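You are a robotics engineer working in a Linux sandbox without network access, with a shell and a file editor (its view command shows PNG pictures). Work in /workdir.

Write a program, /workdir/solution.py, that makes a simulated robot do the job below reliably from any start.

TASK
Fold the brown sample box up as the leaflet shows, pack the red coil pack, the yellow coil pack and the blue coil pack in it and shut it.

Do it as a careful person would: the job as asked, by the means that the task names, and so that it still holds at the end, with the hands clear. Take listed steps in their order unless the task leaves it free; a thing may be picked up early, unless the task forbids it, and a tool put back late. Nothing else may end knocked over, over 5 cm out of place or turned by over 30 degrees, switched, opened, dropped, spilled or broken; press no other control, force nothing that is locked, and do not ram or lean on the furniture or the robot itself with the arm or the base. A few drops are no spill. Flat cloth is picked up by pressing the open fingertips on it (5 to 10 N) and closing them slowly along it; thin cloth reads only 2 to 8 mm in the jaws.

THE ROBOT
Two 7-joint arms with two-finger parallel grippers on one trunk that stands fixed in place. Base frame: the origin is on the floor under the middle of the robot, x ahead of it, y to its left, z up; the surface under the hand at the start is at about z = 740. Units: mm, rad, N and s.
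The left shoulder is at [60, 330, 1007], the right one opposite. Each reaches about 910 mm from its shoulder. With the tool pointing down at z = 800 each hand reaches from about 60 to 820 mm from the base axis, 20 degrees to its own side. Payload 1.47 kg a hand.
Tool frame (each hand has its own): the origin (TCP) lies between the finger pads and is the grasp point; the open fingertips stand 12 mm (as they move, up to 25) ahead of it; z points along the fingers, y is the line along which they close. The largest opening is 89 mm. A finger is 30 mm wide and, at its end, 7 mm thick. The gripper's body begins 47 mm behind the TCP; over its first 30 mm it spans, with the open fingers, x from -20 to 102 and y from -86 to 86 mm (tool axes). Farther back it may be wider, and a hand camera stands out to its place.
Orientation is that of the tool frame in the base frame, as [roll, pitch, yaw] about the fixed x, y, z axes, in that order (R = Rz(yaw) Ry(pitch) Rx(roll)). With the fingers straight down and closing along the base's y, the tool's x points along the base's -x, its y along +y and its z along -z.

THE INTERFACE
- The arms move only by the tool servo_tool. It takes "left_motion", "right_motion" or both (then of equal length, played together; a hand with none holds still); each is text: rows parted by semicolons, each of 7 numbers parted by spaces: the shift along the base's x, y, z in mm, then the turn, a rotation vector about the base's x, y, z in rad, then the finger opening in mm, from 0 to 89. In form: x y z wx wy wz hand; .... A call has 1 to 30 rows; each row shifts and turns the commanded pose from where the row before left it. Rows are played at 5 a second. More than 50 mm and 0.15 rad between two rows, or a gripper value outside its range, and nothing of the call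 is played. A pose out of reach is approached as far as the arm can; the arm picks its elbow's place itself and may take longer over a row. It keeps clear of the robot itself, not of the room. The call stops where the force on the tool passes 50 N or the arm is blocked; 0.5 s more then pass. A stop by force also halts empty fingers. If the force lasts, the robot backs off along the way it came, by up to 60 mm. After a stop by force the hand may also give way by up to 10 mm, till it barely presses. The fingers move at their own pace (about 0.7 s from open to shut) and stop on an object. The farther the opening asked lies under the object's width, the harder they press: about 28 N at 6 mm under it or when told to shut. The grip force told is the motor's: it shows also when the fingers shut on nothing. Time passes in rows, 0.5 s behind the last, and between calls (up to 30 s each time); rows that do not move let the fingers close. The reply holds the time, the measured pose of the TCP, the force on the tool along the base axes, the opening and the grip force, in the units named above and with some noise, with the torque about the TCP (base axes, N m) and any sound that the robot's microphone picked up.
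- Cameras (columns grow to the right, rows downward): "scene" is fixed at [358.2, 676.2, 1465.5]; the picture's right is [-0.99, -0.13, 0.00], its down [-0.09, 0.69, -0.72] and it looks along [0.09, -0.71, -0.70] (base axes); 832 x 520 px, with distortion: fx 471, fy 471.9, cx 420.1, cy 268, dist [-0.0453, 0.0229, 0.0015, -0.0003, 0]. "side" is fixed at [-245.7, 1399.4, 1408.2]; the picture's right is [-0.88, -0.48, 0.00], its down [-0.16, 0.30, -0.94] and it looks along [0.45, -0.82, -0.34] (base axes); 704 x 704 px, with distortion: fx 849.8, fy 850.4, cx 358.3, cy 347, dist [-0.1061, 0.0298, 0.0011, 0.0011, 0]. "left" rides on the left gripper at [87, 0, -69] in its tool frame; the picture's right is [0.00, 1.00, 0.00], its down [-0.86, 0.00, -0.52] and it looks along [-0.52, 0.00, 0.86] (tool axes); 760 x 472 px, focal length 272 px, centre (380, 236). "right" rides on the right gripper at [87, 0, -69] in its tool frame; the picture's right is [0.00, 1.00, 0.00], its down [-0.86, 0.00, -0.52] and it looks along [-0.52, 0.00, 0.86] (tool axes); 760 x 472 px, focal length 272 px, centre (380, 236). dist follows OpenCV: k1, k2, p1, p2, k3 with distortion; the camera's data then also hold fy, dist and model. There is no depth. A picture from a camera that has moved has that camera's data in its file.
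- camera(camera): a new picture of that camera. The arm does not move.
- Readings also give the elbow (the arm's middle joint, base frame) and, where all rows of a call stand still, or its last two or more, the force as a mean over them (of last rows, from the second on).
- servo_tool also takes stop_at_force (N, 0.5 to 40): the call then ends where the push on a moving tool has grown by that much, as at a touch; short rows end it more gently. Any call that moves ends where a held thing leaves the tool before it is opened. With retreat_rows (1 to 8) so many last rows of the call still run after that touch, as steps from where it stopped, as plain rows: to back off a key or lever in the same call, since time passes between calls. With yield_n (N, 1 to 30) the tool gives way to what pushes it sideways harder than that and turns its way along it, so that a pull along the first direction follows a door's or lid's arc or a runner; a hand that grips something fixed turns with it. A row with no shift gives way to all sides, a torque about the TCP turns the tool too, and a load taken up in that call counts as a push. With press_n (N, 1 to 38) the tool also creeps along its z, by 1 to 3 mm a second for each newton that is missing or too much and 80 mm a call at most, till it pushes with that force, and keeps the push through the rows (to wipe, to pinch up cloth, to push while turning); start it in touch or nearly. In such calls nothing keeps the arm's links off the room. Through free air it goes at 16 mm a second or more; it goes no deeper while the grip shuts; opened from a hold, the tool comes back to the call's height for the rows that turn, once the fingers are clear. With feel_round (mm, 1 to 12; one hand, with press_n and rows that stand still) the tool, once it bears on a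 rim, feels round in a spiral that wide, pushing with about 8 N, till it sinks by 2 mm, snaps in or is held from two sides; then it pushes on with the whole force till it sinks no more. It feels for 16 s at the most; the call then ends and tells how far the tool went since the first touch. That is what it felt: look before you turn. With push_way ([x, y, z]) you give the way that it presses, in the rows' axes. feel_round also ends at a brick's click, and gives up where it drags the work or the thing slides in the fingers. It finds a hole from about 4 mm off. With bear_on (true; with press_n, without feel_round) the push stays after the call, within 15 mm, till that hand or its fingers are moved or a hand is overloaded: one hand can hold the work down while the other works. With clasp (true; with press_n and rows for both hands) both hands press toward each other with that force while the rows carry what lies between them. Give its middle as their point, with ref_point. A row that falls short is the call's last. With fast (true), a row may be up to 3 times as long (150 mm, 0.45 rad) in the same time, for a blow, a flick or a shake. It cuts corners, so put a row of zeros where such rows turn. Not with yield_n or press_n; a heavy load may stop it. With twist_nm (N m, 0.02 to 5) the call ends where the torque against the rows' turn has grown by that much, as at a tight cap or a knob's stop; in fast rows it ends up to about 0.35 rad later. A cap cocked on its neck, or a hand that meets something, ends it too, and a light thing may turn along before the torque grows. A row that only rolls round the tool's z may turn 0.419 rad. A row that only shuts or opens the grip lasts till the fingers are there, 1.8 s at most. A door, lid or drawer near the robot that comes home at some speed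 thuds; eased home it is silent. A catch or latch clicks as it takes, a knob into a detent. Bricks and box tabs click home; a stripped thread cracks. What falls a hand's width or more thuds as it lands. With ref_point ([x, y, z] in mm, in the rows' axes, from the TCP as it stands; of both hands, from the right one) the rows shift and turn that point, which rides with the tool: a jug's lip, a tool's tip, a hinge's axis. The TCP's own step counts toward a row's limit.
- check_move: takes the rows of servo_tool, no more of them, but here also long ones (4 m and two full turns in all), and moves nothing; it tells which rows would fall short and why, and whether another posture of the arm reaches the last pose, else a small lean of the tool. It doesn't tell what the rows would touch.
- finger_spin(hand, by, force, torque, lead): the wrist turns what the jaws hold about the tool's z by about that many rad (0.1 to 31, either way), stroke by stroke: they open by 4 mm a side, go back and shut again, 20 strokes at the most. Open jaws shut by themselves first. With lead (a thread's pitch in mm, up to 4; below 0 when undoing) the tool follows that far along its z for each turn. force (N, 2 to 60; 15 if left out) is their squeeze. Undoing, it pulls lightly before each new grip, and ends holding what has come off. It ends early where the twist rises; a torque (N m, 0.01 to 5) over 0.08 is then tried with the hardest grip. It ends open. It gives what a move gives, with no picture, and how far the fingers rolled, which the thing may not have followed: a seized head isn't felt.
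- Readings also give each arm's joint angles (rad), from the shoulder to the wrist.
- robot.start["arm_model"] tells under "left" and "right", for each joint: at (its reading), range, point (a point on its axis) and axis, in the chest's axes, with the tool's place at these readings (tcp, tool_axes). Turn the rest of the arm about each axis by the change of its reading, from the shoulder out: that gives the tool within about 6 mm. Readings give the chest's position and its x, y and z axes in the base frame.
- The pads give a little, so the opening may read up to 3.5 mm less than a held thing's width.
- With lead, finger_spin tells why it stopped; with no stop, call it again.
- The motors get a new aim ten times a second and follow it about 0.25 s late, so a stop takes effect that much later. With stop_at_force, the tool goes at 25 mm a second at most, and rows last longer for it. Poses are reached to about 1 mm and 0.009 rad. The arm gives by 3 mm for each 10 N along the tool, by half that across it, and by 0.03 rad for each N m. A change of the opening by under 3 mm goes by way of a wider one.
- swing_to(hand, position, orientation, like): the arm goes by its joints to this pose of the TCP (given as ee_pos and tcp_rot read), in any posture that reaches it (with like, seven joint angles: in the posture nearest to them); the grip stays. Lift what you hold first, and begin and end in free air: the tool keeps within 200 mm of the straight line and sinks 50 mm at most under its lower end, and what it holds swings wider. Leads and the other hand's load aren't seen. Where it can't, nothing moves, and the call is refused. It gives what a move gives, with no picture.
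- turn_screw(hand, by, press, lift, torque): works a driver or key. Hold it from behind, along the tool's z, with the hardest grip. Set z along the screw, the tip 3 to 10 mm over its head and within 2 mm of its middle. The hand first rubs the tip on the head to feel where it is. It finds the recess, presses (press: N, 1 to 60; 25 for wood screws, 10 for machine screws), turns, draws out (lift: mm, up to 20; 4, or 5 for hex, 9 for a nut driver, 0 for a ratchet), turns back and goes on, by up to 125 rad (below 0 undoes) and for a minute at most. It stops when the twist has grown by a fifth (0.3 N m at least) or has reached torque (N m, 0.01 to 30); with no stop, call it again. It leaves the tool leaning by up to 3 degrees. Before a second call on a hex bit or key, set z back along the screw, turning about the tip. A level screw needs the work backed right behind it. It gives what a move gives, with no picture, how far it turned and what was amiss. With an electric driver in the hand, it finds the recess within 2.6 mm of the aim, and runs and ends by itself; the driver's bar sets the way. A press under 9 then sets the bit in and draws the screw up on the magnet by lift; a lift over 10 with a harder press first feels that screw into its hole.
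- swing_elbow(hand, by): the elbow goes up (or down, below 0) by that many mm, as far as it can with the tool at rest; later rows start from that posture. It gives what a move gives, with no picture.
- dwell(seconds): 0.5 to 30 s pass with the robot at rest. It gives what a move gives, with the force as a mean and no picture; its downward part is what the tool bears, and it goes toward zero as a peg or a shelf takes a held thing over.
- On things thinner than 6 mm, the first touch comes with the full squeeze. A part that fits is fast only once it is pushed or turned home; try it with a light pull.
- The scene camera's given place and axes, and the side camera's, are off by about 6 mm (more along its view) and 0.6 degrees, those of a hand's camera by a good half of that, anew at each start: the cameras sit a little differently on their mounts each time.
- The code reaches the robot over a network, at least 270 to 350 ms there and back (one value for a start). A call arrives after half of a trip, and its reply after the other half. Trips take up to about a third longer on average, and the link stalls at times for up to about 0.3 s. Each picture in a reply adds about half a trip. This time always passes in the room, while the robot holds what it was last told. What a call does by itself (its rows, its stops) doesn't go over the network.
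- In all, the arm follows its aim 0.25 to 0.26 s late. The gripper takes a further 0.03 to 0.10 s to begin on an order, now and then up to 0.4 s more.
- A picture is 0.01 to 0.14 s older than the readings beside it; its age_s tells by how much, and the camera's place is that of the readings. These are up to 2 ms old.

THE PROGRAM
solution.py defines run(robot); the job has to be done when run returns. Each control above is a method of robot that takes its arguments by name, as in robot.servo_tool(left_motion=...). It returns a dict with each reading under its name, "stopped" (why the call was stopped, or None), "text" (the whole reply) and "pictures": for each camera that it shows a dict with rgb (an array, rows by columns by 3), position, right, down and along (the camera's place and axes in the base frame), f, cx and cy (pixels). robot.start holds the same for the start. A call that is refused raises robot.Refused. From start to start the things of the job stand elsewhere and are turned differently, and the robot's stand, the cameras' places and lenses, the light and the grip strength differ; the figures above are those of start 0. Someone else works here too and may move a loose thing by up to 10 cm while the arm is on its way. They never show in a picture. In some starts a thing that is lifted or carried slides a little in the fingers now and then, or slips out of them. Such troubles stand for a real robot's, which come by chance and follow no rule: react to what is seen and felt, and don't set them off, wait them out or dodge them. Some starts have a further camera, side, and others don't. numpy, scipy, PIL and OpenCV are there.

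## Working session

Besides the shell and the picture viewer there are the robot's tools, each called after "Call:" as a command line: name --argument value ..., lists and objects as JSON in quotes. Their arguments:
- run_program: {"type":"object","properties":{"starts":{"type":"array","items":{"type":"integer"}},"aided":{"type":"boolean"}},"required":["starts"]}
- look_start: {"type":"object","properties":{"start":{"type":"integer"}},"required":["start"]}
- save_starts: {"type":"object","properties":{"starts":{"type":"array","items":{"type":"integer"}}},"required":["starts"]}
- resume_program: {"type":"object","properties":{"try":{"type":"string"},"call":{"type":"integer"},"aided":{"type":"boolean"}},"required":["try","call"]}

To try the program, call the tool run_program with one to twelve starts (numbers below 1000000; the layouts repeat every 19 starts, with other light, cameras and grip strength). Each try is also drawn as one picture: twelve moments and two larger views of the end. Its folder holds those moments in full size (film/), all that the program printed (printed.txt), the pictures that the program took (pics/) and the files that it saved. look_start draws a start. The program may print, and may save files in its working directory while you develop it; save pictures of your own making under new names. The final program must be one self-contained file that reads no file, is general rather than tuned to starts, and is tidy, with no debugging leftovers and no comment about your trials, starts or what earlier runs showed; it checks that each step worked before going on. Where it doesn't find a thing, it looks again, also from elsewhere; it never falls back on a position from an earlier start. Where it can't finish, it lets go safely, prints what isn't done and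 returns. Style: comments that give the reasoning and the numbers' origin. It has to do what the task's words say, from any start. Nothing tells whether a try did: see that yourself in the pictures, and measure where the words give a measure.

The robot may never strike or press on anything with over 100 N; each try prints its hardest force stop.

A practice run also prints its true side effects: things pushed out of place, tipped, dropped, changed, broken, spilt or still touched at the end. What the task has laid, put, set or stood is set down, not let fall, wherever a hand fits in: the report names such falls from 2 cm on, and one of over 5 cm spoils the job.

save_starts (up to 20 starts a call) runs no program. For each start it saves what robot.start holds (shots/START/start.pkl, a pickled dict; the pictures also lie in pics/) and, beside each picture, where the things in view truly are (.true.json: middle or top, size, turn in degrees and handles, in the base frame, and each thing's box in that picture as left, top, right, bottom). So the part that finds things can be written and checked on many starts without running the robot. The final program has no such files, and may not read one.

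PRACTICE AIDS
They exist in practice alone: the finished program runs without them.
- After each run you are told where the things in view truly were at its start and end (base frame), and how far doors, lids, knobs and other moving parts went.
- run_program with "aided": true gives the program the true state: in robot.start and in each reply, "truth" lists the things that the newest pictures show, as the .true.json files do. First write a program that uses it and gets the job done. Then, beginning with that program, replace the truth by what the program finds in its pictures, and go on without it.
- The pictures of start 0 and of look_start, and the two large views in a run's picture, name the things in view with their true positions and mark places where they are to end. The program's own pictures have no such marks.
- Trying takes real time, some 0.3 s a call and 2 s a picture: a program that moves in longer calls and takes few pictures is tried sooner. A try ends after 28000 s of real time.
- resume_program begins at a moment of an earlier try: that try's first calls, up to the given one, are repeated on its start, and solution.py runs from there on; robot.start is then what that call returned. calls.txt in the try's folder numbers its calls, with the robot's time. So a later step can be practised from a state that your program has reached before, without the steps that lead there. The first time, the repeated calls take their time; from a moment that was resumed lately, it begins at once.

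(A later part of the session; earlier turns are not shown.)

```bash
cd /workdir && cat src/40_plan.py && sed -n 1,420p src/50_job.py
```

```text
# ---------------------------------------------------------------------------------------------
# Planning where the blank is folded and how it gets there.

# What the blank and the fingers round its edges cover. The side toward the leaflet has room for
# the knuckles too, which stand 60 mm farther out than a pad.
WORK_OUTLINE = [(-90, -222), (110, -222), (195, -150), (195, 150), (175, 310), (110, 378),
                (-90, 378), (-150, 310), (-150, -150)]
WORK_AREA = np.array([(u, v, 0) for u in range(-150, 196, 15) for v in range(-222, 379, 15)
                      if cv2.pointPolygonTest(np.int32(WORK_OUTLINE), (u, v), False) >= 0])
# Straight stretches of the blank's two ends, where a finger can bear on it: (u, v).
CLASP_SPOTS = {'left': [(0, FLAP_END), (-45, FLAP_END), (45, FLAP_END)],
               'right': [(u, INNER_END) for u in (0, -20, 20, -72, 72)]
                        + [(-105, FRONT_EAR_END), (105, FRONT_EAR_END)]}


def placed(points, place):
    """Points of the box's frame in the base frame, with the box at (x, y, yaw)."""
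    return np.asarray(points, float) @ turn(Z, place[2]).T + (place[0], place[1], TABLE)


def patch(u, v, half_width, start, end):
    """A grid of points beyond the blank's end at (u, v)."""
    return [(u + a, v + np.sign(v) * b, 0) for a in np.linspace(-half_width, half_width, 5)
            for b in np.linspace(start, end, 6)]


def reach_to_spare(place):
    """The right hand's farthest job is the right side; pointing down it reaches 700 mm."""
    return 695 - np.linalg.norm(placed((94, -35, 0), place)[:2] - SHOULDER['right'])


def is_workable(place, room):
    return (read_map(room, placed(WORK_AREA, place)).min() >= 0 and reach_to_spare(place) >= -5
            and 375 <= place[0] <= 490 and place[1] >= 0 and abs(place[2]) <= 9)


def work_place(room):
    """The place with room all round that is nearest to where both hands work at ease."""
    def cost(place):
        tight = max(0, 15 - read_map(room, placed(WORK_AREA, place)).min())
        return (20 * tight + 20 * max(0, -reach_to_spare(place)) + 5 * abs(place[2])
                + np.hypot(place[0] - 400, place[1] - 130))

    return np.array(min(((x, y, yaw) for x in range(330, 481, 6) for y in range(40, 281, 8)
                         for yaw in (0, -3, 3, -6, 6)), key=cost), float)


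def drag_goal(place, room):
    """Where the blank is to go from here; None if it can stay."""
    if is_workable(place, room):
        return None
    goal = work_place(room)
    return goal if np.abs((goal - place) * (1, 1, 3)).max() > 12 else None


def clasp_spot(hand, place, room):
    """The spot with the most room for the finger, and then for the hand above it."""
    def merit(spot):
        finger, hand_above = (read_map(room, placed(patch(*spot, *size), place)).min()
                              for size in ((8, 6, 38), (40, 6, 100)))
        return 10 * min(finger, 15) + np.clip(hand_above, -20, 20) - 0.05 * abs(spot[0])

    return max(CLASP_SPOTS[hand], key=merit)


def drag_path(start, goal, spots, room, room_for_card):
    """Places from start to goal, bowed out as far as it takes to keep off other things."""
    share = np.linspace(0, 1, 13)[1:, None]
    card = np.concatenate([np.linspace(c, np.roll(c, 1, 0), 4).reshape(-1, 3) for c in CORNERS])
    fingers = sum((patch(*spot, 8, 0, 32) for spot in spots), [])

    def path(bow):
        return start + share * (goal - start) + np.sin(np.pi * share) * (*bow, 0)

    def cost(bow):
        gaps = [read_map(space, placed(points, place)).min() for place in path(bow)
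                for space, points in ((room_for_card, card), (room, fingers))]
        return (np.maximum(0, 20 - np.array(gaps)) ** 2).sum() + np.hypot(*bow)

    return path(min(((x, y) for x in range(-60, 61, 20) for y in range(-60, 61, 20)), key=cost))


# ---------------------------------------------------------------------------------------------
# The job. Points and attitudes are in the box's frame, and points are those of the fingertips.

BACK_CREASE = np.array([0, BACK_V, CARD / 2])
WALL_V = -88.0                                # middle of the rolled front wall, which is 10 thick
WALL_TOP = 51.0
STOPS = {'front wall': 90, 'back wall': 90, 'lid': 92}     # where these meet the tray
DOWN = (0, 0, 0)
PARK = {'left': (0, 400, 280), 'right': (0, -360, 280)}
# Where a hand's camera sees the part that it works on against the table: tips and attitude.
SEE_SIDES = (0, -90, 115), (-90, 0, 0)
SEE_FRONT = (0, -130, 150), DOWN
SEE_BACK = (0, 110, 150), (90, 0, 0)
SEE_WINGS = (0, 300, 130), (90, 0, 0)
SEE_FLAT_FLAP = (40, 380, 150), DOWN
SEE_FLAP = (40, 300, 150), DOWN
SEE_LID = {'left': (0, 290, 200), 'right': (0, -150, 170)}
# For the first look round: yaw, height, and how far along y from the blank each hand is.
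SURVEY_STATIONS = [(-90, 260, 230, -130), (-90, 110, 200, -100), (0, 110, 300, 0),
                   (0, 160, 230, -130), (90, 110, 330, 30), (90, 220, 230, -130)]
# Packs lie side by side along v. This pitch leaves room for a finger between them, and for the
# wings between them and the sides.
PACK_PLACES = {'red': 47.0, 'yellow': 0.0, 'blue': -47.0}
PACK_V = 5.0
GRIP_DEPTH = 9.0


def finger_toward(yaw, out):
    """Which finger, +1 or -1 along the tool's y, is on this side of the hand."""
    return 1 if tool_axes((yaw, 0, 0))[:, 1] @ out > 0 else -1


def on_panel(crease, out, radius, angle):
    """A point on the outer face of a panel that stands at this angle."""
    return (crease + out * (radius * cos(angle) + CARD / 2 * sin(angle))
            + Z * (radius * sin(angle) + CARD / 2 * (1 - cos(angle))))


def on_inner_wall(angle, radius):
    """A point on the outer face of the inner wall, rolled by this angle from upright over the
    standing front wall. The crease on the front wall gives first, the other one after it."""
    def way(a):
        return np.array([0, sin(a), cos(a)])

    top = min(max(angle - 13, 0.6 * angle), 88)
    return (0, -90.4, 49.7) + 7 * way(top) + radius * way(angle) + CARD / 2 * way(angle - 90)


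def on_lid(back_wall, lid, radius, off):
    """A point `off` outside the lid's middle plane, at these angles of the two creases."""
    def way(a):
        return np.array([0, cos(a), sin(a)])

    return (BACK_CREASE + (LID_V - BACK_V) * way(back_wall) + radius * way(back_wall + lid)
            + off * way(back_wall + lid - 90))


class Job:
    def __init__(self, robot):
        self.robot, self.arms, self.box = robot, Arms(robot), first_guess()
        self.holding = None                   # the hand that presses the box down, and where
        self.carrying = None                  # the pose where the pack in the hand was taken
        self.room = self.room_for_card = None

    # ----- the box's frame

    @property
    def place(self):
        return np.array([self.box[key] for key in PLACE])

    def way(self, direction):
        return turn(Z, self.box['yaw']) @ np.asarray(direction, float)

    def local(self, point):
        return turn(Z, -self.box['yaw']) @ (point - placed((0, 0, 0), self.place))

    def pose(self, tip, attitude, opening, finger=0, place=None):
        """The pose that puts the tips' middle, or the pad's end of one finger, on this point."""
        place = self.place if place is None else place
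        attitude = np.r_[attitude[0] + place[2], turn(Z, place[2])[:2, :2] @ attitude[1:]]
        ahead = tool_axes(attitude) @ (0, finger * opening / 2, tips_ahead(opening))
        return np.r_[placed(tip, place) - ahead, attitude, opening]

    def tip(self, hand, finger=0):
        opening = np.clip(self.arms.opening(hand), 0, OPEN)
        ahead = self.arms.axes(hand) @ (0, finger * opening / 2, tips_ahead(opening))
        return self.local(self.arms.tcp(hand) + ahead)

    def risen(self, hand, height):
        """The hand's pose with the tips at this height at least."""
        return self.arms.shifted(hand, Z * max(0, height - self.tip(hand)[2]))

    # ----- looking

    def view(self, camera):
        return View(camera, self.robot.camera(camera=camera)['pictures'][camera])

    def look(self, cameras, creases=()):
        """Measure where the box is and these creases' angles; more cameras help if need be."""
        views = []
        for batch in (cameras, [camera for camera in CAMERA_SPREAD if camera not in cameras]):
            # The camera of a hand that holds the card down is too low to see an outline.
            views += [self.view(camera) for camera in batch if camera not in (self.holding or ())]
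            guesses = [self.box]
            if not self.holding or batch is not cameras:
                guesses.append(search(self.box, views, self.box['yaw'] + np.arange(-48, 49, 4), 150))
            fits = [box for guess in guesses for box in self.readings(guess, views, creases)]
            counts = [agreement(box, views) for box in fits]
            best = int(np.argmax([confirmed - contradicted for confirmed, contradicted in counts]))
            if counts[best][0] > max(50, 2 * counts[best][1]):
                self.box = fits[best]
                return views
        raise Failed('the box is not to be seen in the shape that it should have')

    @staticmethod
    def readings(box, views, creases):
        """Fits from the expected angles and from the best of all: a panel's edge can hide the
        same strip of table at two angles, and only the rest of its outline tells which is true."""
        spreads = {'x': 10, 'y': 10, 'yaw': 3}
        expected = box = fit(box, views, spreads, (12, 6))
        if 'lid' in creases:
            box = scan(box, views, [{'back wall': a, 'lid': b}
                                    for a in range(40, 91, 10) for b in range(0, 91, 10)])
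        for name in creases:
            angles = np.arange(-60 if 'ear' in name else 0, STOPS.get(name, 120) + 1, 5.0)
            box = scan(box, views, [{name: a} for a in angles])
        for guess in (expected, box) if creases else (box,):
            box = fit(guess, views, {**spreads, **dict.fromkeys(creases, 8)})
            yield {**box, **{name: min(box[name], stop) for name, stop in STOPS.items()}}

    def inspect(self, hand, viewpoint, *creases):
        pose = self.pose(*viewpoint, self.arms.aim[hand][6])
        self.arms.move(settle=2, **{hand: [self.risen(hand, viewpoint[0][2] - 25), pose]})
        self.arms.sync(hand)
        self.look([hand], creases)

    def approach(self, ways, cameras, creases=()):
        """Go to poses near the box and look from there; go anew if it has been moved meanwhile."""
        for _ in range(4):
            before = placed(WORK_AREA, self.place)
            self.arms.move(settle=2, **ways())
            self.look(cameras, creases)
            if np.abs(placed(WORK_AREA, self.place) - before).max() < 12:
                return
        raise Failed('the box does not stay in its place')

    def survey(self):
        """Find the blank, the cameras' errors and the free part of the table.

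        Turning a hand turns its camera's error with it, while the blank stays; so pictures
        at three yaws and several heights tell the two apart."""
        all_yaws = np.arange(-180, 180, 4.0)
        views = [View(camera, picture) for camera, picture in self.robot.start['pictures'].items()
                 if camera in CAMERA_SPREAD]
        self.box = search(first_guess(), views, all_yaws, 400)
        middle = (400, np.clip(self.box['y'], 0, 250), 0)     # x = 400 is short of the leaflet
        views = []
        for hand in HANDS:
            self.unwind(hand)
        for yaw, height, *spots in SURVEY_STATIONS:
            self.arms.move(settle=3, **{hand: self.pose((0, v, height), (yaw, 0, 0), OPEN, place=middle)
                                        for hand, v in zip(HANDS, spots)})
            views += [self.view(hand) for hand in HANDS]
        views.append(self.view('scene'))
        box = search(first_guess(), views[6:8] + views[-1:], all_yaws, 400)
        box = fit(box, views, {'x': 20, 'y': 20, 'yaw': 5, **CAMERA_SPREAD}, (16, 8, 4, 2.5, 2.5))
        green = np.any([is_table(view.table_map(box)) for view in views], 0).astype(np.uint8)
        solid_green = cv2.morphologyEx(green, cv2.MORPH_OPEN, np.ones((7, 7), np.uint8))
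        box['table'] = table = painted([MAP_POINTS[solid_green > 0]])
        counts = np.array([agreement(box, [view]) for view in views])
        if counts[:, 0].sum() < 600 or (counts[:, 1] > 0.5 * counts[:, 0] + 20).any():
            raise Failed('the pictures do not agree on where the blank lies')
        self.box = box
        for hand in HANDS:
            self.arms.offset[hand] = np.r_[box[hand][7:], 0]
            self.arms.sync(hand)
            self.arms.straighten(hand)
        blank = cv2.dilate(painted(box_corners(box)), np.ones((5, 5), np.uint8))
        free = cv2.morphologyEx(green | blank, cv2.MORPH_CLOSE, np.ones((3, 3), np.uint8))
        self.room = room_map(free & table)
        # The card may hang over the table's edge, where a finger would find no ground.
        self.room_for_card = room_map(free | cv2.dilate(1 - table, np.ones((7, 7), np.uint8)))

    # ----- holding

    def hold(self, hand, v, attitude, cameras, creases=(), lead_in=()):
        """Press the flat card down with shut fingers, leaning away from the other hand. Friction
        under 32 N stands the 14 N with which the other hand pushes at an edge."""
        if self.holding == (hand, v):
            return
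        self.unhold()
        for point in lead_in:
            self.arms.move(**{hand: self.pose(point, attitude, 0)})
        self.approach(lambda: {hand: self.pose((0, v, 80), attitude, 0)}, cameras, creases)
        self.arms.move(settle=1, **{hand: self.pose((0, v, 45), attitude, 0)})
        touched = self.arms.move(step=4, stop_at_force=4, **{hand: self.pose((0, v, -3), attitude, 0)})
        if not touched or self.tip(hand)[2] > 16:
            raise Failed('the holding hand does not find the flat card')
        press = dict(press_n=32, push_way=[0, 0, -1], bear_on=True)
        self.arms.move(settle=4, **{hand: self.arms.shifted(hand)}, **press)
        # The leaning hand pushes sideways too; giving way by its own compliance takes that out.
        relief = 0.3 * self.arms.force(hand) * (1, 1, 0)
        self.arms.move(step=2, settle=2, **{hand: self.arms.shifted(hand, relief)}, **press)
        self.holding = hand, v

    def unhold(self):
        if self.holding:
            hand, self.holding = self.holding[0], None
            self.arms.move(step=12, settle=1, **{hand: self.arms.shifted(hand, 30 * Z)})
            self.arms.sync(hand)
            self.arms.move(**{hand: self.risen(hand, 80)})

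    def hold_floor(self, v, creases=()):
        if self.holding != ('left', v):
            self.arms.move(right=[self.risen('right', 110), self.pose(*SEE_SIDES, OPEN)])
            self.hold('left', v, (90, 0, 28), ['right', 'left'], creases)

    def on_wall(self, tilt, opening, height=20):
        """Astride the front wall, with the tray tipped about the back crease."""
        tip = BACK_CREASE + turn(X, -tilt) @ ((0, WALL_V, height) - BACK_CREASE)
        return self.pose(tip, (0, 0, tilt), opening)

    def pinch_wall(self, hand, creases=()):
        self.approach(lambda: {hand: self.on_wall(self.box['floor'], 40, 130)}, HANDS, creases)
        tilt = self.box['floor']
        self.arms.place(**{hand: self.on_wall(tilt, 40, WALL_TOP + 10)})
        if self.arms.move(step=5, stop_at_force=6, **{hand: self.on_wall(tilt, 40)}):
            raise Failed('the fingers come down on the front wall')
        self.arms.move(settle=3, **{hand: self.on_wall(tilt, 0)})
        if not 6 < self.arms.opening(hand) < 15:
            raise Failed('the front wall is not between the fingers')

    def release_wall(self, hand, tilt=0):
        self.arms.move(settle=3, **{hand: self.on_wall(tilt, 40)})
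        self.arms.move(step=25, **{hand: self.on_wall(tilt, 40, 110)})

    def unwind(self, hand):
        """Rise above the box, as far as a wound-up arm still can, and straighten the arm there."""
        try:
            self.arms.move(**{hand: self.risen(hand, 200)})
        except Failed:
            if self.tip(hand)[2] < 100:
                raise
        self.arms.straighten(hand)

    def travel(self, hand, pose):
        self.unwind(hand)
        self.arms.move(settle=2, **{hand: pose})
        self.arms.straighten(hand)

    def park(self, hand):
        self.travel(hand, self.pose(PARK[hand], DOWN, 40))

    def let_go(self):
        """Put back what is carried, let go of the box and take both hands away from it."""
        if self.carrying is not None:
            source, self.carrying = np.r_[self.carrying[:6], 0], None
            self.travel('right', source + np.r_[70 * Z, 0, 0, 0, 0])
            self.arms.move(step=5, stop_at_force=5, right=source)
        for hand in HANDS:
            opening = self.arms.opening(hand)
            if opening > self.arms.aim[hand][6] + 3:
                self.arms.grip(hand, min(opening + 12, OPEN))
            if not self.holding or self.holding[0] != hand:
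                back = self.arms.shifted(hand, -60 * self.arms.axes(hand)[:, 2])
                self.arms.move(step=15, settle=2, **{hand: back})
                self.arms.sync(hand)
        self.unhold()
        for hand in HANDS:
            self.park(hand)

    # ----- bringing the blank to where both hands reach all of it

    def drag_blank(self):
        """Clasp the blank's two ends between the shut fingers of both hands and slide it."""
        for _ in range(3):
            goal = drag_goal(self.place, self.room)
            if goal is None:
                return
            self.unhold()

            def beside(hand, gap, height, place=None):
                u, v = spots[hand]
                # A finger is 31 mm wide, and bears on the edge with its narrow side.
                return self.pose((u, v + np.sign(v) * (15.5 + gap), height),
                                 (90 * np.sign(v), 0, 0), 0, place=place)

            def hover():
                spots.update({hand: clasp_spot(hand, self.place, self.room) for hand in HANDS})
                return {hand: beside(hand, 6, 70) for hand in HANDS}

            spots = {}
            self.approach(hover, HANDS)
            self.arms.place(**{hand: beside(hand, 6, 35) for hand in HANDS})
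            if self.arms.move(step=5, stop_at_force=6, **{h: beside(h, 6, 0.5) for h in HANDS}):
                if max(self.tip(hand)[2] for hand in HANDS) > 2:
                    raise Failed('a finger comes down on something beside the blank')
            gap = 0.0
            for _ in range(6):
                self.arms.move(step=3, settle=3, **{h: beside(h, gap, 0.2) for h in HANDS})
                squeeze = (self.arms.force('left') - self.arms.force('right')) @ self.way(Y) / 2
                if squeeze > 4.5:
                    break
                gap -= 0.7
            else:
                raise Failed('the blank is not between the fingers')
            path = drag_path(self.place, goal, spots.values(), self.room, self.room_for_card)
            # Slowly, because a fingertip that grazes the table at speed stubs on it.
            self.arms.move(step=5, settle=2, **{
                hand: [beside(hand, gap, 0.5, place) for place in path] for hand in HANDS})
            self.box.update(zip(PLACE, goal))
            self.arms.move(step=5, **{hand: beside(hand, 6, 2) for hand in HANDS})
            self.arms.move(settle=2, **{hand: beside(hand, 6, 150) for hand in HANDS})
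            self.look(HANDS)

    # ----- folding

    def pluck(self, hand, name, crease, out, length, yaw):
        """Lift a panel's edge by friction: the pad stands on the table, presses on the edge
        toward the crease and rises. From 45 degrees the panel springs back to about 18."""
        finger, attitude = finger_toward(yaw, out), (yaw, *(3 * out[:2]))
        inward = [float(c) for c in self.way(-out)]
        R, t = panel_frames(self.box)[name]
        edge = self.local(R @ (crease + out * length) + t) - crease
        reach = edge @ out
        if edge[2] < 4:
            # Only the pad's very end meets this edge, and needs a hard press not to slip. Under
            # that a row of panels curls at its outer creases, 49 mm from the edge.
            press, radius, first, last = 15, min(length, 49), 0, 45
        else:
            press, radius, first, last = 8, np.hypot(reach, edge[2]), np.degrees(edge[2] / length), 50

        def beside(gap, height):
            return self.pose(crease + out * (reach + gap) + Z * height, attitude, OPEN, finger)

        def rise(angles):
            arc = [self.way(radius * (out * cos(a) + Z * sin(a))) for a in angles]
            self.arms.move(press_n=press, push_way=inward,
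                           **{hand: [self.arms.shifted(hand, point - arc[0]) for point in arc[1:]]})
            return first + np.degrees(self.tip(hand, finger)[2] / radius)

        self.arms.move(**{hand: beside(5, 90)})
        self.arms.place(**{hand: beside(5, 12)})
        self.arms.move(step=3, settle=2, **{hand: beside(5, -0.6)})
        gap = self.tip(hand, finger)[2] - 0.3
        if gap < 2:
            # The finger is to slide on the table with 2.5 N; the arm gives 0.3 mm a newton.
            height = -0.6 - max(gap, 0) + 0.3 * (self.arms.force(hand)[2] - 2.5)
            self.arms.move(settle=3, press_n=5, push_way=inward, **{hand: beside(1, height)})
            tip = self.tip(hand, finger)
            if tip[2] < 1.8 and abs((tip - crease) @ out - reach) < 4:
                angle = rise(first + np.degrees(np.linspace(0, 10, 7) / radius))
                if -self.arms.force(hand) @ inward > press / 2:
                    rise(np.linspace(angle, last, 12 if radius < 60 else 20))
        self.arms.move(step=15, settle=2, **{hand: beside(14, max(12, self.tip(hand, finger)[2]))})
        self.arms.sync(hand)

    def raise_edge(self, hand, names, crease, out, length, yaw, viewpoint):
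        """Pluck at a row of panels until the first stays up far enough for a pad to get behind."""
        for _ in range(6):
            if self.box[names[0]] >= 11:
                return
            self.pluck(hand, names[-1], crease, out, length, yaw)
            self.inspect(hand, viewpoint, *names)
        if self.box[names[0]] < 11:
            raise Failed('the %s does not come up from the table' % names[0])

    def overbend(self, hand, crease, out, length, yaw, upto, seconds, opening=OPEN):
        """Push a raised panel over to `upto` and keep it there. A crease then springs back to
        about 0.63 of what it was bent beyond 11 degrees. Ends with the pad outside the panel."""
        finger, radius = finger_toward(yaw, out), length - 10.5

        def pad(point, lean, opening):
            return self.pose(point, (yaw, *(lean * out[:2])), opening, finger)

        self.arms.move(**{hand: pad(crease + out * (length + 10) + Z * 90, 3, OPEN)})
        self.arms.place(**{hand: pad(crease + out * (length + 10) + Z * 3, 3, OPEN)})
        # The panel's edge rides on the pad, 10 mm above its end, until the panel is upright.
        up = [pad(crease + out * (length * cos(a) + CARD / 2) + Z * max(3, length * sin(a) - 10.5),
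                  3 * (a < 35), np.interp(a, (30, 90), (OPEN, opening)))
              for a in (16, 30, 42, 55, 70, 90)]
        over = [pad(on_panel(crease, out, radius, a), 0, opening) for a in np.linspace(90, upto, 9)[1:]]
        self.arms.move(step=8, settle=1, **{hand: up + over})
        self.arms.wait(seconds)
        self.arms.move(step=20, **{hand: over[-2::-2] + [pad(crease + out * 20 + Z * radius, 0, opening)]})

    def fold_sides(self):
        self.hold_floor(25)
        if self.box['right side'] == 0:
            self.drag_blank()                 # in case that it was moved as the hand came
            self.hold_floor(25)
        length = SIDE_END - SIDE_U
        for side in ('right', 'left'):
            name, out = side + ' side', SIGN[side] * X
            ears = side + ' front ear', side + ' back ear'
            self.inspect('right', SEE_SIDES, name)
            for _ in range(3):
                if 76 <= self.box[name] <= 91:
                    break
                self.raise_edge('right', [name], SIDE_U * out - 35 * Y, out, length, -90, SEE_SIDES)
                # The ears stop the side at 150 degrees, where they meet the flat walls.
                crease = SIDE_U * out - 68 * Y
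                self.overbend('right', crease, out, length, -90, 165, 7)
                # A side that leans inward jams its ear; the other finger stands it up again.
                self.arms.move(step=20, right=[
                    self.pose(crease + out * u + Z * z, (-90, 0, 0), 50, -finger_toward(-90, out))
                    for u, z in ((-25, 25), (-25, 25), (-6, 25), (1.5, 25), (1.5, 25), (-15, 25))])
                self.box.update({name: 82.0, **dict.fromkeys(ears, -20.0)})
                self.inspect('right', SEE_SIDES, name, ears[0])
                self.box[ears[1]] = self.box[ears[0]]         # both were pushed back alike
            if not 76 <= self.box[name] <= 91:
                raise Failed('the %s does not stay up' % name)

    def fold_ears(self, hand, end, viewpoint):
        """Sweep each ear in with one finger and pinch it flat on its side, which the other finger
        backs. From there it springs back to a right angle."""
        along, yaw = (-1, -90) if end == 'front' else (1, 90)
        # Places of the sweeping pad, as (u, v, opening), round the crease at (86.5, 88).
        sweep = [(125, 130, 0), (95, 132, 25), (70, 126, 50), (52, 112, 65), (46, 95, 65),
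                 (48, 80, 60), (52, 66, 50)]
```

```bash
cd /workdir && sed -n 420,860p src/50_job.py; cat dev/harness.py dev/e11.py dev/ed.py
```

```text
                 (48, 80, 60), (52, 66, 50)]
        pinch = [(52, 64, 37), (63, 62, 26), *[(74, 62, 14.5)] * 4, (63, 62, 26), (52, 66, 37),
                 (48, 85, 41), (48, 112, 41)]
        for side in ('right', 'left'):
            name, s = '%s %s ear' % (side, end), SIGN[side]

            def pad(u, v, opening, z=14):
                # The elbow folds no further with the wrist 260 mm from the shoulder; nearer than
                # that the hand leans, which moves the wrist by 4.7 mm a degree.
                tip = s * u, along * v, z
                near = 260 - np.linalg.norm(placed(tip, self.place)[:2] - SHOULDER[hand])
                return self.pose(tip, (yaw, np.clip(near / 4.7, 0, 18), 0), opening,
                                 finger_toward(yaw, -s * X))

            for _ in range(3):
                if self.box[name] > 65:
                    break
                self.arms.move(**{hand: pad(150, 126, 0, 90)})
                self.arms.place(**{hand: pad(150, 126, 0)})
                for places in (sweep, pinch):
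                    self.arms.move(step=8, **{hand: [pad(*place) for place in places]})
                self.box.update({name: 86.0, side + ' side': 88.0})
                self.inspect(hand, viewpoint, side + ' side', name)
            if self.box[name] <= 65:
                raise Failed('the %s does not stay in' % name)

    def fold_front_ears(self):
        self.hold_floor(25)
        self.fold_ears('right', 'front', SEE_SIDES)

    def fold_front_wall(self):
        """Stand the front wall up against the ears and roll the inner wall over them."""
        creases = 'front wall', 'wall top', 'inner wall'
        begun = creases if self.box['front wall'] > 30 else ()
        self.hold_floor(60, begun)
        self.inspect('right', SEE_FRONT, *(begun or creases[::2]))
        if self.box['front wall'] < 30:
            crease, length = FRONT_V * Y, FRONT_V - INNER_END
            self.raise_edge('right', creases[::2], crease, -Y, length, 0, SEE_FRONT)

            def pad(v, z):
                return self.pose((0, FRONT_V - v, z), (0, 0, -3), OPEN, finger_toward(0, -Y))

            self.arms.move(right=pad(length + 10, 90))
            self.arms.place(right=pad(length + 10, 8))
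            self.arms.move(step=10, settle=2, right=[pad(length * cos(a) + CARD / 2, length * sin(a) - 16)
                                                     for a in (18, 30, 42, 55, 70, 80, 90)])
            self.arms.wait(5)
            self.arms.move(step=20, right=[pad(45, 84), pad(110, 110)])
            self.box['front wall'] = 47.0
            self.inspect('right', SEE_FRONT, 'front wall')
            if self.box['front wall'] < 30:
                raise Failed('the front wall does not come up')
        if self.box['front wall'] < 80:
            self.crease_wall_top()
            self.turn_inner_wall_down()
        for _ in range(3):
            self.box.update(dict.fromkeys(creases, 90.0))
            self.pinch_inner_wall()
            self.inspect('right', SEE_FRONT, 'front wall')
            if self.box['front wall'] < 80:
                raise Failed('the rolled front wall springs open again')
            # Pushing on the wall's top sends both tabs into their slots, each with a click.
            self.arms.move(right=self.pose((0, -84.6, 90), DOWN, 0), settle=2)
            self.arms.place(right=self.pose((0, -84.6, 60), DOWN, 0))
            self.arms.move(step=1.5, stop_at_force=35, right=self.arms.shifted('right', -20 * Z))
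            self.arms.move(settle=1, right=self.arms.shifted('right', 40 * Z))
            if self.arms.clicks >= 2:
                break
        else:
            print('The front wall stands, but its tabs were not both heard to click home.')
        self.box.update({name: 90.0 for name in (*creases, 'left side', 'right side')})

    def crease_wall_top(self):
        """Push the inner wall over with the outer pad, so that it stays leaning over the tray."""
        def pad(point, opening=50):
            return self.pose(point, DOWN, opening, finger_toward(0, -Y))

        def at(angle):
            # Past the level, the finger's 5.5 mm thick end bears with its outer corner.
            return pad(on_inner_wall(angle, 34) + Z * 5.5 * np.tan(np.radians(max(0, angle - 90))))

        self.arms.move(right=pad((0, -190, 120)))
        self.arms.place(right=pad((0, -190, 55)))
        self.arms.move(step=10, settle=1, right=[pad((0, -160, 60)), pad((0, -125, 80)), at(0)])
        for angles in ((15, 30, 45), (60, 75, 90), (100, 110), (120, 130)):
            self.arms.move(step=6, settle=1, right=[at(a) for a in angles])
            if self.arms.force('right')[2] > 18:
                break
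        self.arms.wait(5)
        self.arms.move(step=15, settle=1, right=[at(a) for a in (105, 80, 50, 20, -10)]
                       + [pad((0, -140, 90)), pad((0, -165, 90), OPEN)])

    def turn_inner_wall_down(self):
        """The outer pad keeps the front wall up while the inner one, as the hand straightens,
        turns the inner wall down into the tray."""
        outer = finger_toward(0, -Y)

        def behind(v, z, opening=OPEN):
            return self.pose((0, v, z), (0, 0, -45), opening, outer)

        self.arms.move(right=behind(-165, 70))
        self.arms.place(right=behind(-140, 26))
        self.arms.move(step=8, settle=1, right=[behind(-115, 34), behind(-92.1, 41)])
        self.arms.move(settle=2, right=[behind(-92.1, 41, opening) for opening in (80, 70, 60, 50)])
        for angle, lean, radius in ((70, -33, 33), (85, -24, 33), (100, -16, 34), (115, -10, 36),
                                    (130, -5, 38), (142, -2, 40), (152, 0, 41)):
            point = on_inner_wall(angle, radius)
            opening = (point[1] - FRONT_V + CARD / 2) / cos(lean)
            self.arms.move(step=4, settle=1, right=self.pose(point, (0, 0, lean), opening, -outer))

    def pinch_inner_wall(self):
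        """Pinch the inner wall against the ears. The hand rises as it shuts, because the tabs
        jam on the floor if they are dragged down."""
        def astride(opening, z):
            return self.pose((0, FRONT_V - CARD / 2 + max(opening, 10.5) / 2, z), DOWN, opening)

        if self.tip('right')[2] > WALL_TOP:
            self.arms.place(right=astride(30, 70))
        for _ in range(3):
            self.arms.move(step=3, settle=1, right=astride(30, 10))
            for opening, z in ((23, 11), (16, 14), (10, 17), (0, 19)):
                self.arms.move(step=1.5, settle=1, right=astride(opening, z))
            if self.arms.opening('right') < 14:
                self.arms.move(step=1, settle=1, right=astride(0, 15))
                self.release_wall('right')
                return
            self.arms.move(settle=2, right=astride(30, 19))
        raise Failed('the inner wall does not go down behind the ears')

    def fold_back_ears(self):
        self.pinch_wall('right')
        self.unhold()
        self.inspect('left', SEE_BACK, 'left back ear', 'right back ear')
        self.fold_ears('left', 'back', SEE_BACK)
        self.release_wall('right')
        self.park('right')
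        self.unwind('left')

    def fold_back_wall(self):
        """Make the back crease by tipping the tray, so that the lid stays flat on the table for
        its wings and flap. The lid's weight then leaves the tray standing at about 37 degrees."""
        self.pinch_wall('left', ['floor'])
        start = self.box['floor']
        if start < 5 and self.box['y'] > 160:
            # The right hand is to reach the lid; the rolled front wall has left 100 mm free.
            self.box['y'] = max(150, self.box['y'] - 75)
            self.arms.move(step=10, settle=1, left=self.on_wall(0, 0))
        self.arms.move(step=20, settle=1, left=[self.on_wall(a, 0) for a in np.linspace(start, 92, 20)])
        self.arms.wait(7)
        self.arms.move(settle=1, left=[self.on_wall(a, 0) for a in range(90, 44, -5)])
        self.release_wall('left', 45)
        self.box['floor'] = 37.0
        self.arms.move(settle=2, left=self.pose((0, 300, 240), DOWN, OPEN))
        self.arms.straighten('left')
        self.look(HANDS, ['floor'])
        if self.box['floor'] < 20:
            raise Failed('the back crease does not take')

    def fold_wings_and_flap(self):
        if not self.holding:
            self.arms.move(left=[self.risen('left', 220), self.pose((0, 370, 200), (90, 0, 0), OPEN)])
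        self.hold('right', 179, (0, 0, -23), ['left'],
                  lead_in=[(0, -150, 220), (0, 0, 195), (0, 120, 125)])
        length = WING_END - WING_U
        for side in ('right', 'left'):
            name, out = side + ' wing', SIGN[side] * X
            crease, upto = WING_U * out + 270 * Y, 155
            self.inspect('left', SEE_WINGS, name)
            # A wing that leans out by more than 7 degrees lands on the side instead of inside it.
            for _ in range(4):
                if self.box[name] >= 85:
                    break
                self.raise_edge('left', [name], crease, out, length, 90, SEE_WINGS)
                self.overbend('left', crease, out, length, 90, upto, 6, opening=40)
                self.box[name] = 86.0
                self.inspect('left', SEE_WINGS, name)
                if self.box[name] > 60:
                    upto = min(175, upto + (88 - self.box[name]) / 0.63)
            if self.box[name] < 83:
                raise Failed('the %s does not stay up' % name)
        crease, length = FLAP_V * Y, FLAP_END - FLAP_V
        self.inspect('left', SEE_FLAT_FLAP if self.box['flap'] < 30 else SEE_FLAP, 'flap')
        # The flap is left leaning outward: its spring against the front wall keeps the lid shut.
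        upto = 120
        for _ in range(3):
            if self.box['flap'] >= 62:
                break
            self.raise_edge('left', ['flap'], crease, Y, length, 0, SEE_FLAT_FLAP)
            self.overbend('left', crease, Y, length, 0, upto, 6, opening=40)
            self.box['flap'] = 70.0
            self.inspect('left', SEE_FLAP, 'flap')
            if self.box['flap'] > 50:
                upto += (70 - self.box['flap']) / 0.63
        if self.box['flap'] < 60:
            raise Failed('the flap does not stay up')
        self.arms.move(left=self.pose((0, 400, 240), DOWN, 40))
        self.arms.straighten('left')
        self.unhold()
        self.arms.move(right=[self.pose(p, (0, 0, -23), 0) for p in ((0, 120, 125), (0, 0, 195))])
        self.park('right')

    def lay_tray_down(self):
        if self.box['floor'] > 5:
            self.arms.move(left=self.pose((0, 150, 280), (0, 0, 30), 40))
            self.pinch_wall('left', ['floor'])
            tilt = self.box['floor']
            self.arms.move(step=20, settle=2, left=[self.on_wall(a, 0) for a in np.linspace(tilt, 0, 12)])
            self.release_wall('left')
            self.box.update({'floor': 0.0, 'back wall': tilt - 2})
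        self.arms.move(settle=2, left=[self.risen('left', 240), self.pose((0, 100, 300), DOWN, 40)])
        self.look(HANDS, ['floor', 'back wall'])
        if self.box['floor'] > 5:
            raise Failed('the tray does not lie flat')
        self.box['floor'] = 0.0
        self.park('left')

    # ----- packing

    def seek_pack(self, colour):
        """Look for a pack from one place over the table after another. The hand is turned so
        that its picture's long side spans the table's whole depth."""
        for spot in ((510, -330), (470, -130), (510, -500), (430, 70)):
            self.travel('right', self.pose((0, 0, 280), (-90, 0, 0), OPEN, place=(*spot, 0)))
            packs = [find_pack(self.box, self.view(camera), colour)
                     for camera in ('right', 'scene')]
            # From afar the thin coloured rim is partly lost, so the fit is a rough one.
            packs = [pack for pack in packs if pack and pack.misfit < 22]
            if packs:
                return min(packs, key=lambda pack: pack.misfit)
        raise Failed('the %s pack is not to be seen' % colour)

    @staticmethod
    def over_pack(pack, height, opening, turned=0):
        """Square to a pack, with the tips this high above its top once they are shut on it."""
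        top, yaw, lean = pack.pose[:3], pack.pose[3], pack.pose[4:]
        least = bearing('right', top) - 165
        attitude = (least + (yaw - least) % 180 + turned, *lean)
        back = height + tips_ahead(pack.width)
        return np.r_[top - back * tool_axes(attitude)[:, 2], attitude, opening]

    def is_packed(self, pack, u):
        middle, yaw = self.local(pack.pose[:3]), (pack.pose[3] - self.box['yaw']) % 180 - 90
        return abs(middle[0] - u) < 8 and abs(middle[1] - PACK_V) < 20 and abs(yaw) < 8 and pack.misfit < 4

    def measure_pack(self, colour, pack):
        """Look at a pack from close by until it stays where it was last seen."""
        for _ in range(5):
            self.arms.move(settle=2, right=[self.risen('right', 100), self.over_pack(pack, 92, 70)])
            views = [self.view('right')]
            old, pack = pack, find_pack(self.box, views[0], colour)
            if pack is None:
                pack = self.seek_pack(colour)
            elif np.linalg.norm((pack.pose - old.pose)[:2]) < 12:
                break
        else:
            raise Failed('the %s pack does not lie still' % colour)
        if pack.misfit > 2.5:
            # A pack that has slipped from the fingers may lean on a wall or on another pack.
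            for turned in (90, 180):
                self.arms.move(settle=3, right=self.over_pack(pack, 110, 70, turned))
                views.append(self.view('right'))
            pack = find_leaning_pack(self.box, views, colour, pack.pose)
            if pack is None or pack.misfit > 4:
                raise Failed('the %s pack is not to be seen whole' % colour)
            self.arms.move(settle=2, right=self.over_pack(pack, 92, 70))
        return pack

    def pick(self, colour, pack):
        """Take a pack by the top of its long sides: only the fingers' ends are thin enough to go
        between two packs."""
        self.arms.place(right=self.over_pack(pack, 13, pack.width + 12))
        low = self.over_pack(pack, -GRIP_DEPTH, pack.width + 12)
        if self.arms.move(step=4, stop_at_force=5, right=low):
            raise Failed('the fingers come down on the %s pack' % colour)
        self.arms.grip('right', 0)
        if abs(self.arms.opening('right') - pack.width) > 5:
            raise Failed('the %s pack is not between the fingers' % colour)
        self.carrying = low

    def put_in(self, u, width):
        """Carry the held pack to its place and set it down. Tells whether it stayed in the hand."""
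        high = PACK_WIDTH + PACK_HEIGHT - width - GRIP_DEPTH      # of the tips above its underside

        def over(height):
            return np.r_[self.pose((u, PACK_V, height + high), (-90, 0, 0), width)[:6], 0]

        def carry(*poses, **options):
            for pose in poses:
                for _ in range(3):
                    self.arms.move(carry=True, settle=1, right=pose, **options)
                    slipped = 'held thing left' in self.arms.reading['text']
                    if slipped:
                        self.arms.wait(1)
                    if self.arms.opening('right') < width - 6:
                        self.carrying = None
                        return False
                    if not slipped:
                        break
            return True

        clear = WALL_TOP + 15
        lifted = self.risen('right', clear + high)
        if not carry(lifted, np.r_[lifted[:4], 0, 0, 0], over(clear), step=25):
            return False
        self.look(HANDS)
        if not (carry(over(clear), over(WALL_TOP + 5), step=20)
                and carry(over(CARD), step=4, stop_at_force=5)):
            return False
        if self.tip('right')[2] > CARD + high + 15:
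            carry(over(clear), step=20)
            raise Failed('the pack does not go down into the box')
        self.carrying = None
        self.arms.grip('right', width + 7)
        self.arms.move(step=20, right=self.risen('right', 70))
        return True

    def pack(self, colour):
        for _ in range(5):
            pack = self.measure_pack(colour, self.seek_pack(colour))
            self.pick(colour, pack)
            if self.put_in(PACK_PLACES[colour], pack.width):
                self.arms.move(settle=2, right=self.pose((0, 10, 150), (-90, 0, 0), OPEN))
                pack = find_pack(self.box, self.look(['right'])[0], colour)
                if pack and self.is_packed(pack, PACK_PLACES[colour]):
                    return
        raise Failed('the %s pack does not get to its place' % colour)

    # ----- shutting

    def is_shut(self):
        self.approach(lambda: {hand: [self.risen(hand, 150), self.pose(SEE_LID[hand], DOWN, OPEN)]
                               for hand in HANDS}, list(CAMERA_SPREAD), ['back wall', 'lid'])
        return self.box['back wall'] > 84 and self.box['lid'] > 85

    def crease_lid(self):
        """The right hand holds the tray while the left one's shut fingers swing the lid up from
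        behind, and leaves before the lid comes down on it. The lid springs back to upright."""
        def behind(back_wall, lid, radius=None, lean=45):
            # The two shut fingers are 12 mm thick, and their corner touches first.
            off = CARD / 2 + 6 * max(0, cos(back_wall + lid - 90 - lean))
            return self.pose(on_lid(back_wall, lid, radius or 158 - lid / 5, off), (0, 0, lean), 0)

        self.is_shut()
        if self.box['lid'] > 25:
            return
        self.pinch_wall('right', ['back wall'])
        start = self.box['back wall']
        self.arms.move(left=[self.pose((0, 380, 260), (0, 0, 30), 0),
                             behind(start - 20, 0, 185), behind(start - 10, 0)])
        self.arms.move(step=20, left=[behind(a, 5) for a in np.linspace(start - 5, 88, 8)])
        self.arms.move(step=15, settle=1, left=[behind(91, a) for a in (5, 15, 25, 30)])
        self.arms.grip('right', 40)
        self.arms.move(step=15, right=[self.on_wall(0, 40, 62), self.pose((0, -250, 120), DOWN, 40)])
        # At 68 degrees the wings are in, and the flap is still 30 mm above the front wall.
        caught = self.arms.move(step=5, stop_at_force=6, left=[
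            behind(91, a, lean=min(45, 0.9 * (90 - a))) for a in (40, 50, 60, 68)])
        self.arms.move(step=20, left=[behind(a, b) for a, b in ((91, 45), (75, 40), (60, 35), (45, 20))])
        self.box.update({'back wall': 53.0, 'lid': 37.0})
        if caught:
            raise Failed('a wing catches on the tray')

    def shut_lid(self):
        """The open left hand sits astride the lid's crease: one finger lowers the lid and the other
        keeps the back wall up. The right hand stops the tray from sliding, then tucks the flap in."""
        def astride(rise, back=0, up=0):
            # The lid rises toward its end by `rise` degrees; the hand leans a little more than
            # that, which takes the back finger below the crease.
            more, gap = np.interp(rise, (20, 45), (6, 12)), CARD / 2 + 0.8
            z = (CARD / 2 - 85 * sin(more) - gap * sin(rise)) / cos(rise)
            return self.pose(on_lid(90, 0, 0, 0) + (0, gap + back, z + up), (0, 0, rise + more), 85,
                             finger_toward(0, Y))

        def ahead(v, z):
            # Leaning by 55 degrees, the shut fingers touch with the upper corner of their ends.
            return self.pose((0, v - 6 * cos(55), z - 6 * sin(55)), (0, 0, -55), 0)

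        def on_flap(rise):
            # Bent to 103 degrees, the flap's edge passes 5 mm inside the front wall.
            _, v, z = on_lid(90, 90 - rise, FLAP_V - LID_V, 0)
            below = min(20, z - WALL_TOP - 12)
            return ahead(v - below * cos(103 - rise) / sin(103 - rise) - CARD / 2, z - below)

        if self.is_shut():
            return
        self.arms.move(left=astride(45, 120, 60), right=ahead(-130, 80))
        self.arms.place(left=astride(45, 100), right=ahead(-106, 38))
        self.arms.move(step=5, settle=1, right=ahead(FRONT_V - CARD / 2 - 0.8, 38))
        self.arms.move(step=10, settle=1, left=astride(45))
        if self.arms.move(step=5, stop_at_force=10, left=[astride(a) for a in (38, 32, 26, 20)]):
            raise Failed('the lid catches on the tray')
        self.arms.move(step=15, right=[ahead(-115, 42), ahead(-115, 88)])
        self.arms.move(step=5, settle=2, right=on_flap(20))
        rises = (17, 14, 12, 10)
        caught = self.arms.move(step=3, stop_at_force=8, left=[astride(a) for a in rises],
                                right=[on_flap(a) for a in rises])
        self.arms.move(step=15, right=ahead(-140, 80))
        if not caught:
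            self.arms.move(step=2, stop_at_force=15, left=[astride(5), astride(0), astride(0, up=-10)])
            self.arms.wait(10)
            self.box.update({'back wall': 90.0, 'lid': 90.0})
        self.arms.move(step=10, left=[self.arms.shifted('left', self.way((0, 4, 10))),
                                      astride(25, 30, 30), astride(45, 120, 60)])
        self.arms.wait(10)
        if not self.is_shut():
            raise Failed('the lid does not stay shut')


def run(robot):
    job = Job(robot)
    steps = [('find the blank', job.survey),
             ('slide the blank to where there is room', job.drag_blank),
             ('fold the sides up', job.fold_sides),
             ('fold the front ears in', job.fold_front_ears),
             ('fold the front wall up and roll it over', job.fold_front_wall),
             ('fold the back ears in', job.fold_back_ears),
             ('fold the back wall up', job.fold_back_wall),
             ('fold the wings and the flap', job.fold_wings_and_flap),
             ('lay the tray down', job.lay_tray_down),
             *[('pack the %s coil pack' % colour, lambda colour=colour: job.pack(colour))
               for colour in PACK_PLACES],
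             ('swing the lid over', job.crease_lid),
             ('shut the box', job.shut_lid)]
    for done, (name, step) in enumerate(steps):
        for _ in range(4):
            try:
                step()
                break
            except (Failed, robot.Refused) as trouble:
                print('Could not %s: %s.' % (name, trouble))
                try:
                    job.let_go()
                except (Failed, robot.Refused) as trouble:
                    print('Could not take the hands away: %s.' % trouble)
        else:
            print('Not done:', '; '.join(name for name, _ in steps[done:]) + '.')
            return
    print('The box is folded, packed and shut.')


# ================= development harness (not part of the final program)
import sys, time, traceback, pickle
_log = open('log.txt', 'w')
_T = {}
def _w(*a):
    print(*a, file=_log, flush=True)
def _short(k): return ''.join(w[0] for w in k.split()) if ' ' in k else k
class _Spy:
    def __init__(s, robot):
        s.r = robot; s.start = robot.start; s.Refused = robot.Refused; s.n = 0; s.t = 0; s.job = None; s.see(robot.start)
    def see(s, r):
        s.t = r.get('t', s.t)
        for t in r.get('truth', []) or []:
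            _T[t['name'].replace('brown sample box', 'box').replace('box ', '')] = dict(t, n=s.n)
    def ang(s):
        return ' '.join('%s=%.0f' % (_short(k), t['now']) for k, t in sorted(_T.items()) if 'now' in t and t['n'] == s.n and abs(t['now']) > 0.6)
    def __getattr__(s, name):
        def call(**kw):
            r = getattr(s.r, name)(**kw); s.n += 1; s.see(r)
            if name != 'camera':
                f = sys._getframe(1); st = []
                while f and len(st) < 2:
                    if f.f_code.co_name not in ('move', 'wait', 'place', 'grip', 'carry'): st.append('%s:%d' % (f.f_code.co_name, f.f_lineno))
                    f = f.f_back
                j = s.job; old = j.arms.reading; j.arms.reading = r; out = ''
                for h in HANDS:
                    if h + '_motion' in kw or kw.get('hand') == h or (name == 'dwell' and j.tip(h)[2] < 200):
                        out += '%s(%.1f,%.1f,%.1f) F(%.1f,%.1f,%.1f) o%.0f ' % (h[0], *j.tip(h), *(turn(Z, -j.box['yaw']) @ j.arms.force(h)), j.arms.opening(h)) + 'J[%s] ' % ' '.join('%.0f' % a for a in np.degrees(r[h + '_joint angles']))
                j.arms.reading = old
                extra = [l for l in r['text'].split('\n') if not l.startswith(('left_', 'right_', 'chest', 't:', 'left joints', 'right joints', 'stops so far'))]
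                _w('  %d t%.0f %s %s| %s %s' % (s.n, s.t, st[0], out, s.ang(), ('! ' + ' | '.join(extra)[:170]) if extra else ''))
            return r
        return call
def _place_error(job, spy):
    M = {'back wall': (0, 91.7), 'front wall': (0, -91.6), 'left side': (-86.5, 0), 'right side': (86.5, 0), 'lid': (0, 139.1), 'flap': (0, 312.1)}
    F = panel_frames(job.box); e = []
    for k, m in M.items():
        k2 = 'lid flap' if k == 'flap' else k
        if k2 in _T and _T[k2]['n'] == spy.n:
            e.append(turn(Z, -job.box['yaw']) @ (F[k][0] @ (*m, 1.5) + F[k][1] - _T[k2]['pivot']))
    return 'err u%.1f v%.1f yaw%.1f' % (*np.mean(e, 0)[:2], job.box['yaw'] - _T['box']['yaw']) if e else ''
_run = run
def run(robot):
    spy = _Spy(robot)
    init, look, survey = Job.__init__, Job.look, Job.survey
    def _init(j, r): spy.job = j; init(j, r)
    def _look(j, cameras, creases=()):
        try: views = look(j, cameras, creases)
        except Failed: _w('LOOK FAILED', spy.n, spy.ang()); pickle.dump({k: v for k, v in j.box.items() if k != 'table'}, open('box_%03d.pkl' % spy.n, 'wb')); raise
        _w('LOOK %d t%.0f %s (%.1f %.1f %.1f) %s %s %s | %s' % (spy.n, spy.t, ''.join(v.camera[0] for v in views), *j.place, agreement(j.box, views), _place_error(j, spy), ' '.join('%s=%.1f' % (_short(k), j.box[k]) for k in creases), spy.ang()))
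        pickle.dump({k: v for k, v in j.box.items() if k != 'table'}, open('box_%03d.pkl' % spy.n, 'wb'))
        return views
    def _survey(j):
        survey(j); _w('SURVEY', np.round(j.place, 1), _place_error(j, spy), *[np.round(j.box[c], 2) for c in CAMERA_SPREAD], 'workable', is_workable(j.place, j.room), work_place(j.room))
        pickle.dump({k: v for k, v in j.box.items() if k != 'table'}, open('box_%03d.pkl' % spy.n, 'wb')); cv2.imwrite('table.png', j.box['table'] * 255); cv2.imwrite('room.png', np.clip(128 + 4 * j.room, 0, 255).astype(np.uint8))
    Job.__init__, Job.look, Job.survey = _init, _look, _survey
    global find_pack, find_leaning_pack
    fp, fl = find_pack, find_leaning_pack
    def _say(p, cam, colour):
        t = _T.get(colour + ' coil pack')
        _w('PACK', spy.n, cam, colour, p and '(%.0f %.0f %.0f) z%.0f lean %.0f %.0f local %s w%.0f m%.1f' % (*p.pose[[0, 1, 3, 2, 4, 5]], np.round(spy.job.local(p.pose[:3])[:2]), p.width, p.misfit), t and (t['centre'], t.get('yaw'), t.get('tilt')))
        return p
    def find_pack(state, view, colour): return _say(fp(state, view, colour), view.camera, colour)
    def find_leaning_pack(state, views, colour, guess): return _say(fl(state, views, colour, guess), 'LEAN', colour)
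    fi = Failed.__init__
    def _fi(s, *a): _w('FAILED', *a); fi(s, *a)
    Failed.__init__ = _fi
    try: _run(spy)
    except Exception: traceback.print_exc(file=_log); _log.flush(); raise
    print('t=%.0f' % spy.t, spy.ang()); _w('END t=%.0f' % spy.t, spy.ang())

# induced drops
_put_in = Job.put_in; _drops = {}
def _drop_put_in(self, u, width):
    if 'rng' not in _drops: _drops['rng'] = np.random.default_rng(int(abs(self.robot.start['right_ee_pos'][0]) * 1000 + self.robot.start['left_joint angles'][0] * 1e6) % 100000)
    rng = _drops['rng']; n = _drops[u] = _drops.get(u, 0) + 1
    if n > 1: return _put_in(self, u, width)
    high = PACK_WIDTH + PACK_HEIGHT - width - GRIP_DEPTH
    a = self.risen('right', 66 + high); self.arms.move(step=25, right=a)
    b = np.r_[self.pose((u, PACK_V, 66 + high), (-90, 0, 0), width)[:6], 0]
    D = np.linalg.norm(b[:2] - a[:2]); left = rng.choice([D - rng.uniform(20, 90), rng.uniform(40, 150), rng.uniform(40, 150), rng.uniform(0, 40)])
    self.arms.move(step=25, right=b + (a - b) * left / D)
    _w('DROP at', np.round(self.tip('right')), 'yaw', round(self.arms.aim['right'][3]))
    self.arms.grip('right', width + 15); self.arms.grip('right', 0); self.carrying = None
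    return False
Job.put_in = _drop_put_in
def sub(p, *pairs):
    s = open(p).read()
    for a, b in pairs:
        assert s.count(a) == 1, (p, s.count(a), a)
        s = s.replace(a, b)
    open(p, 'w').write(s)
def between(p, a, b):
    s = open(p).read(); i = s.index(a); return s[i:s.index(b, i)]
```

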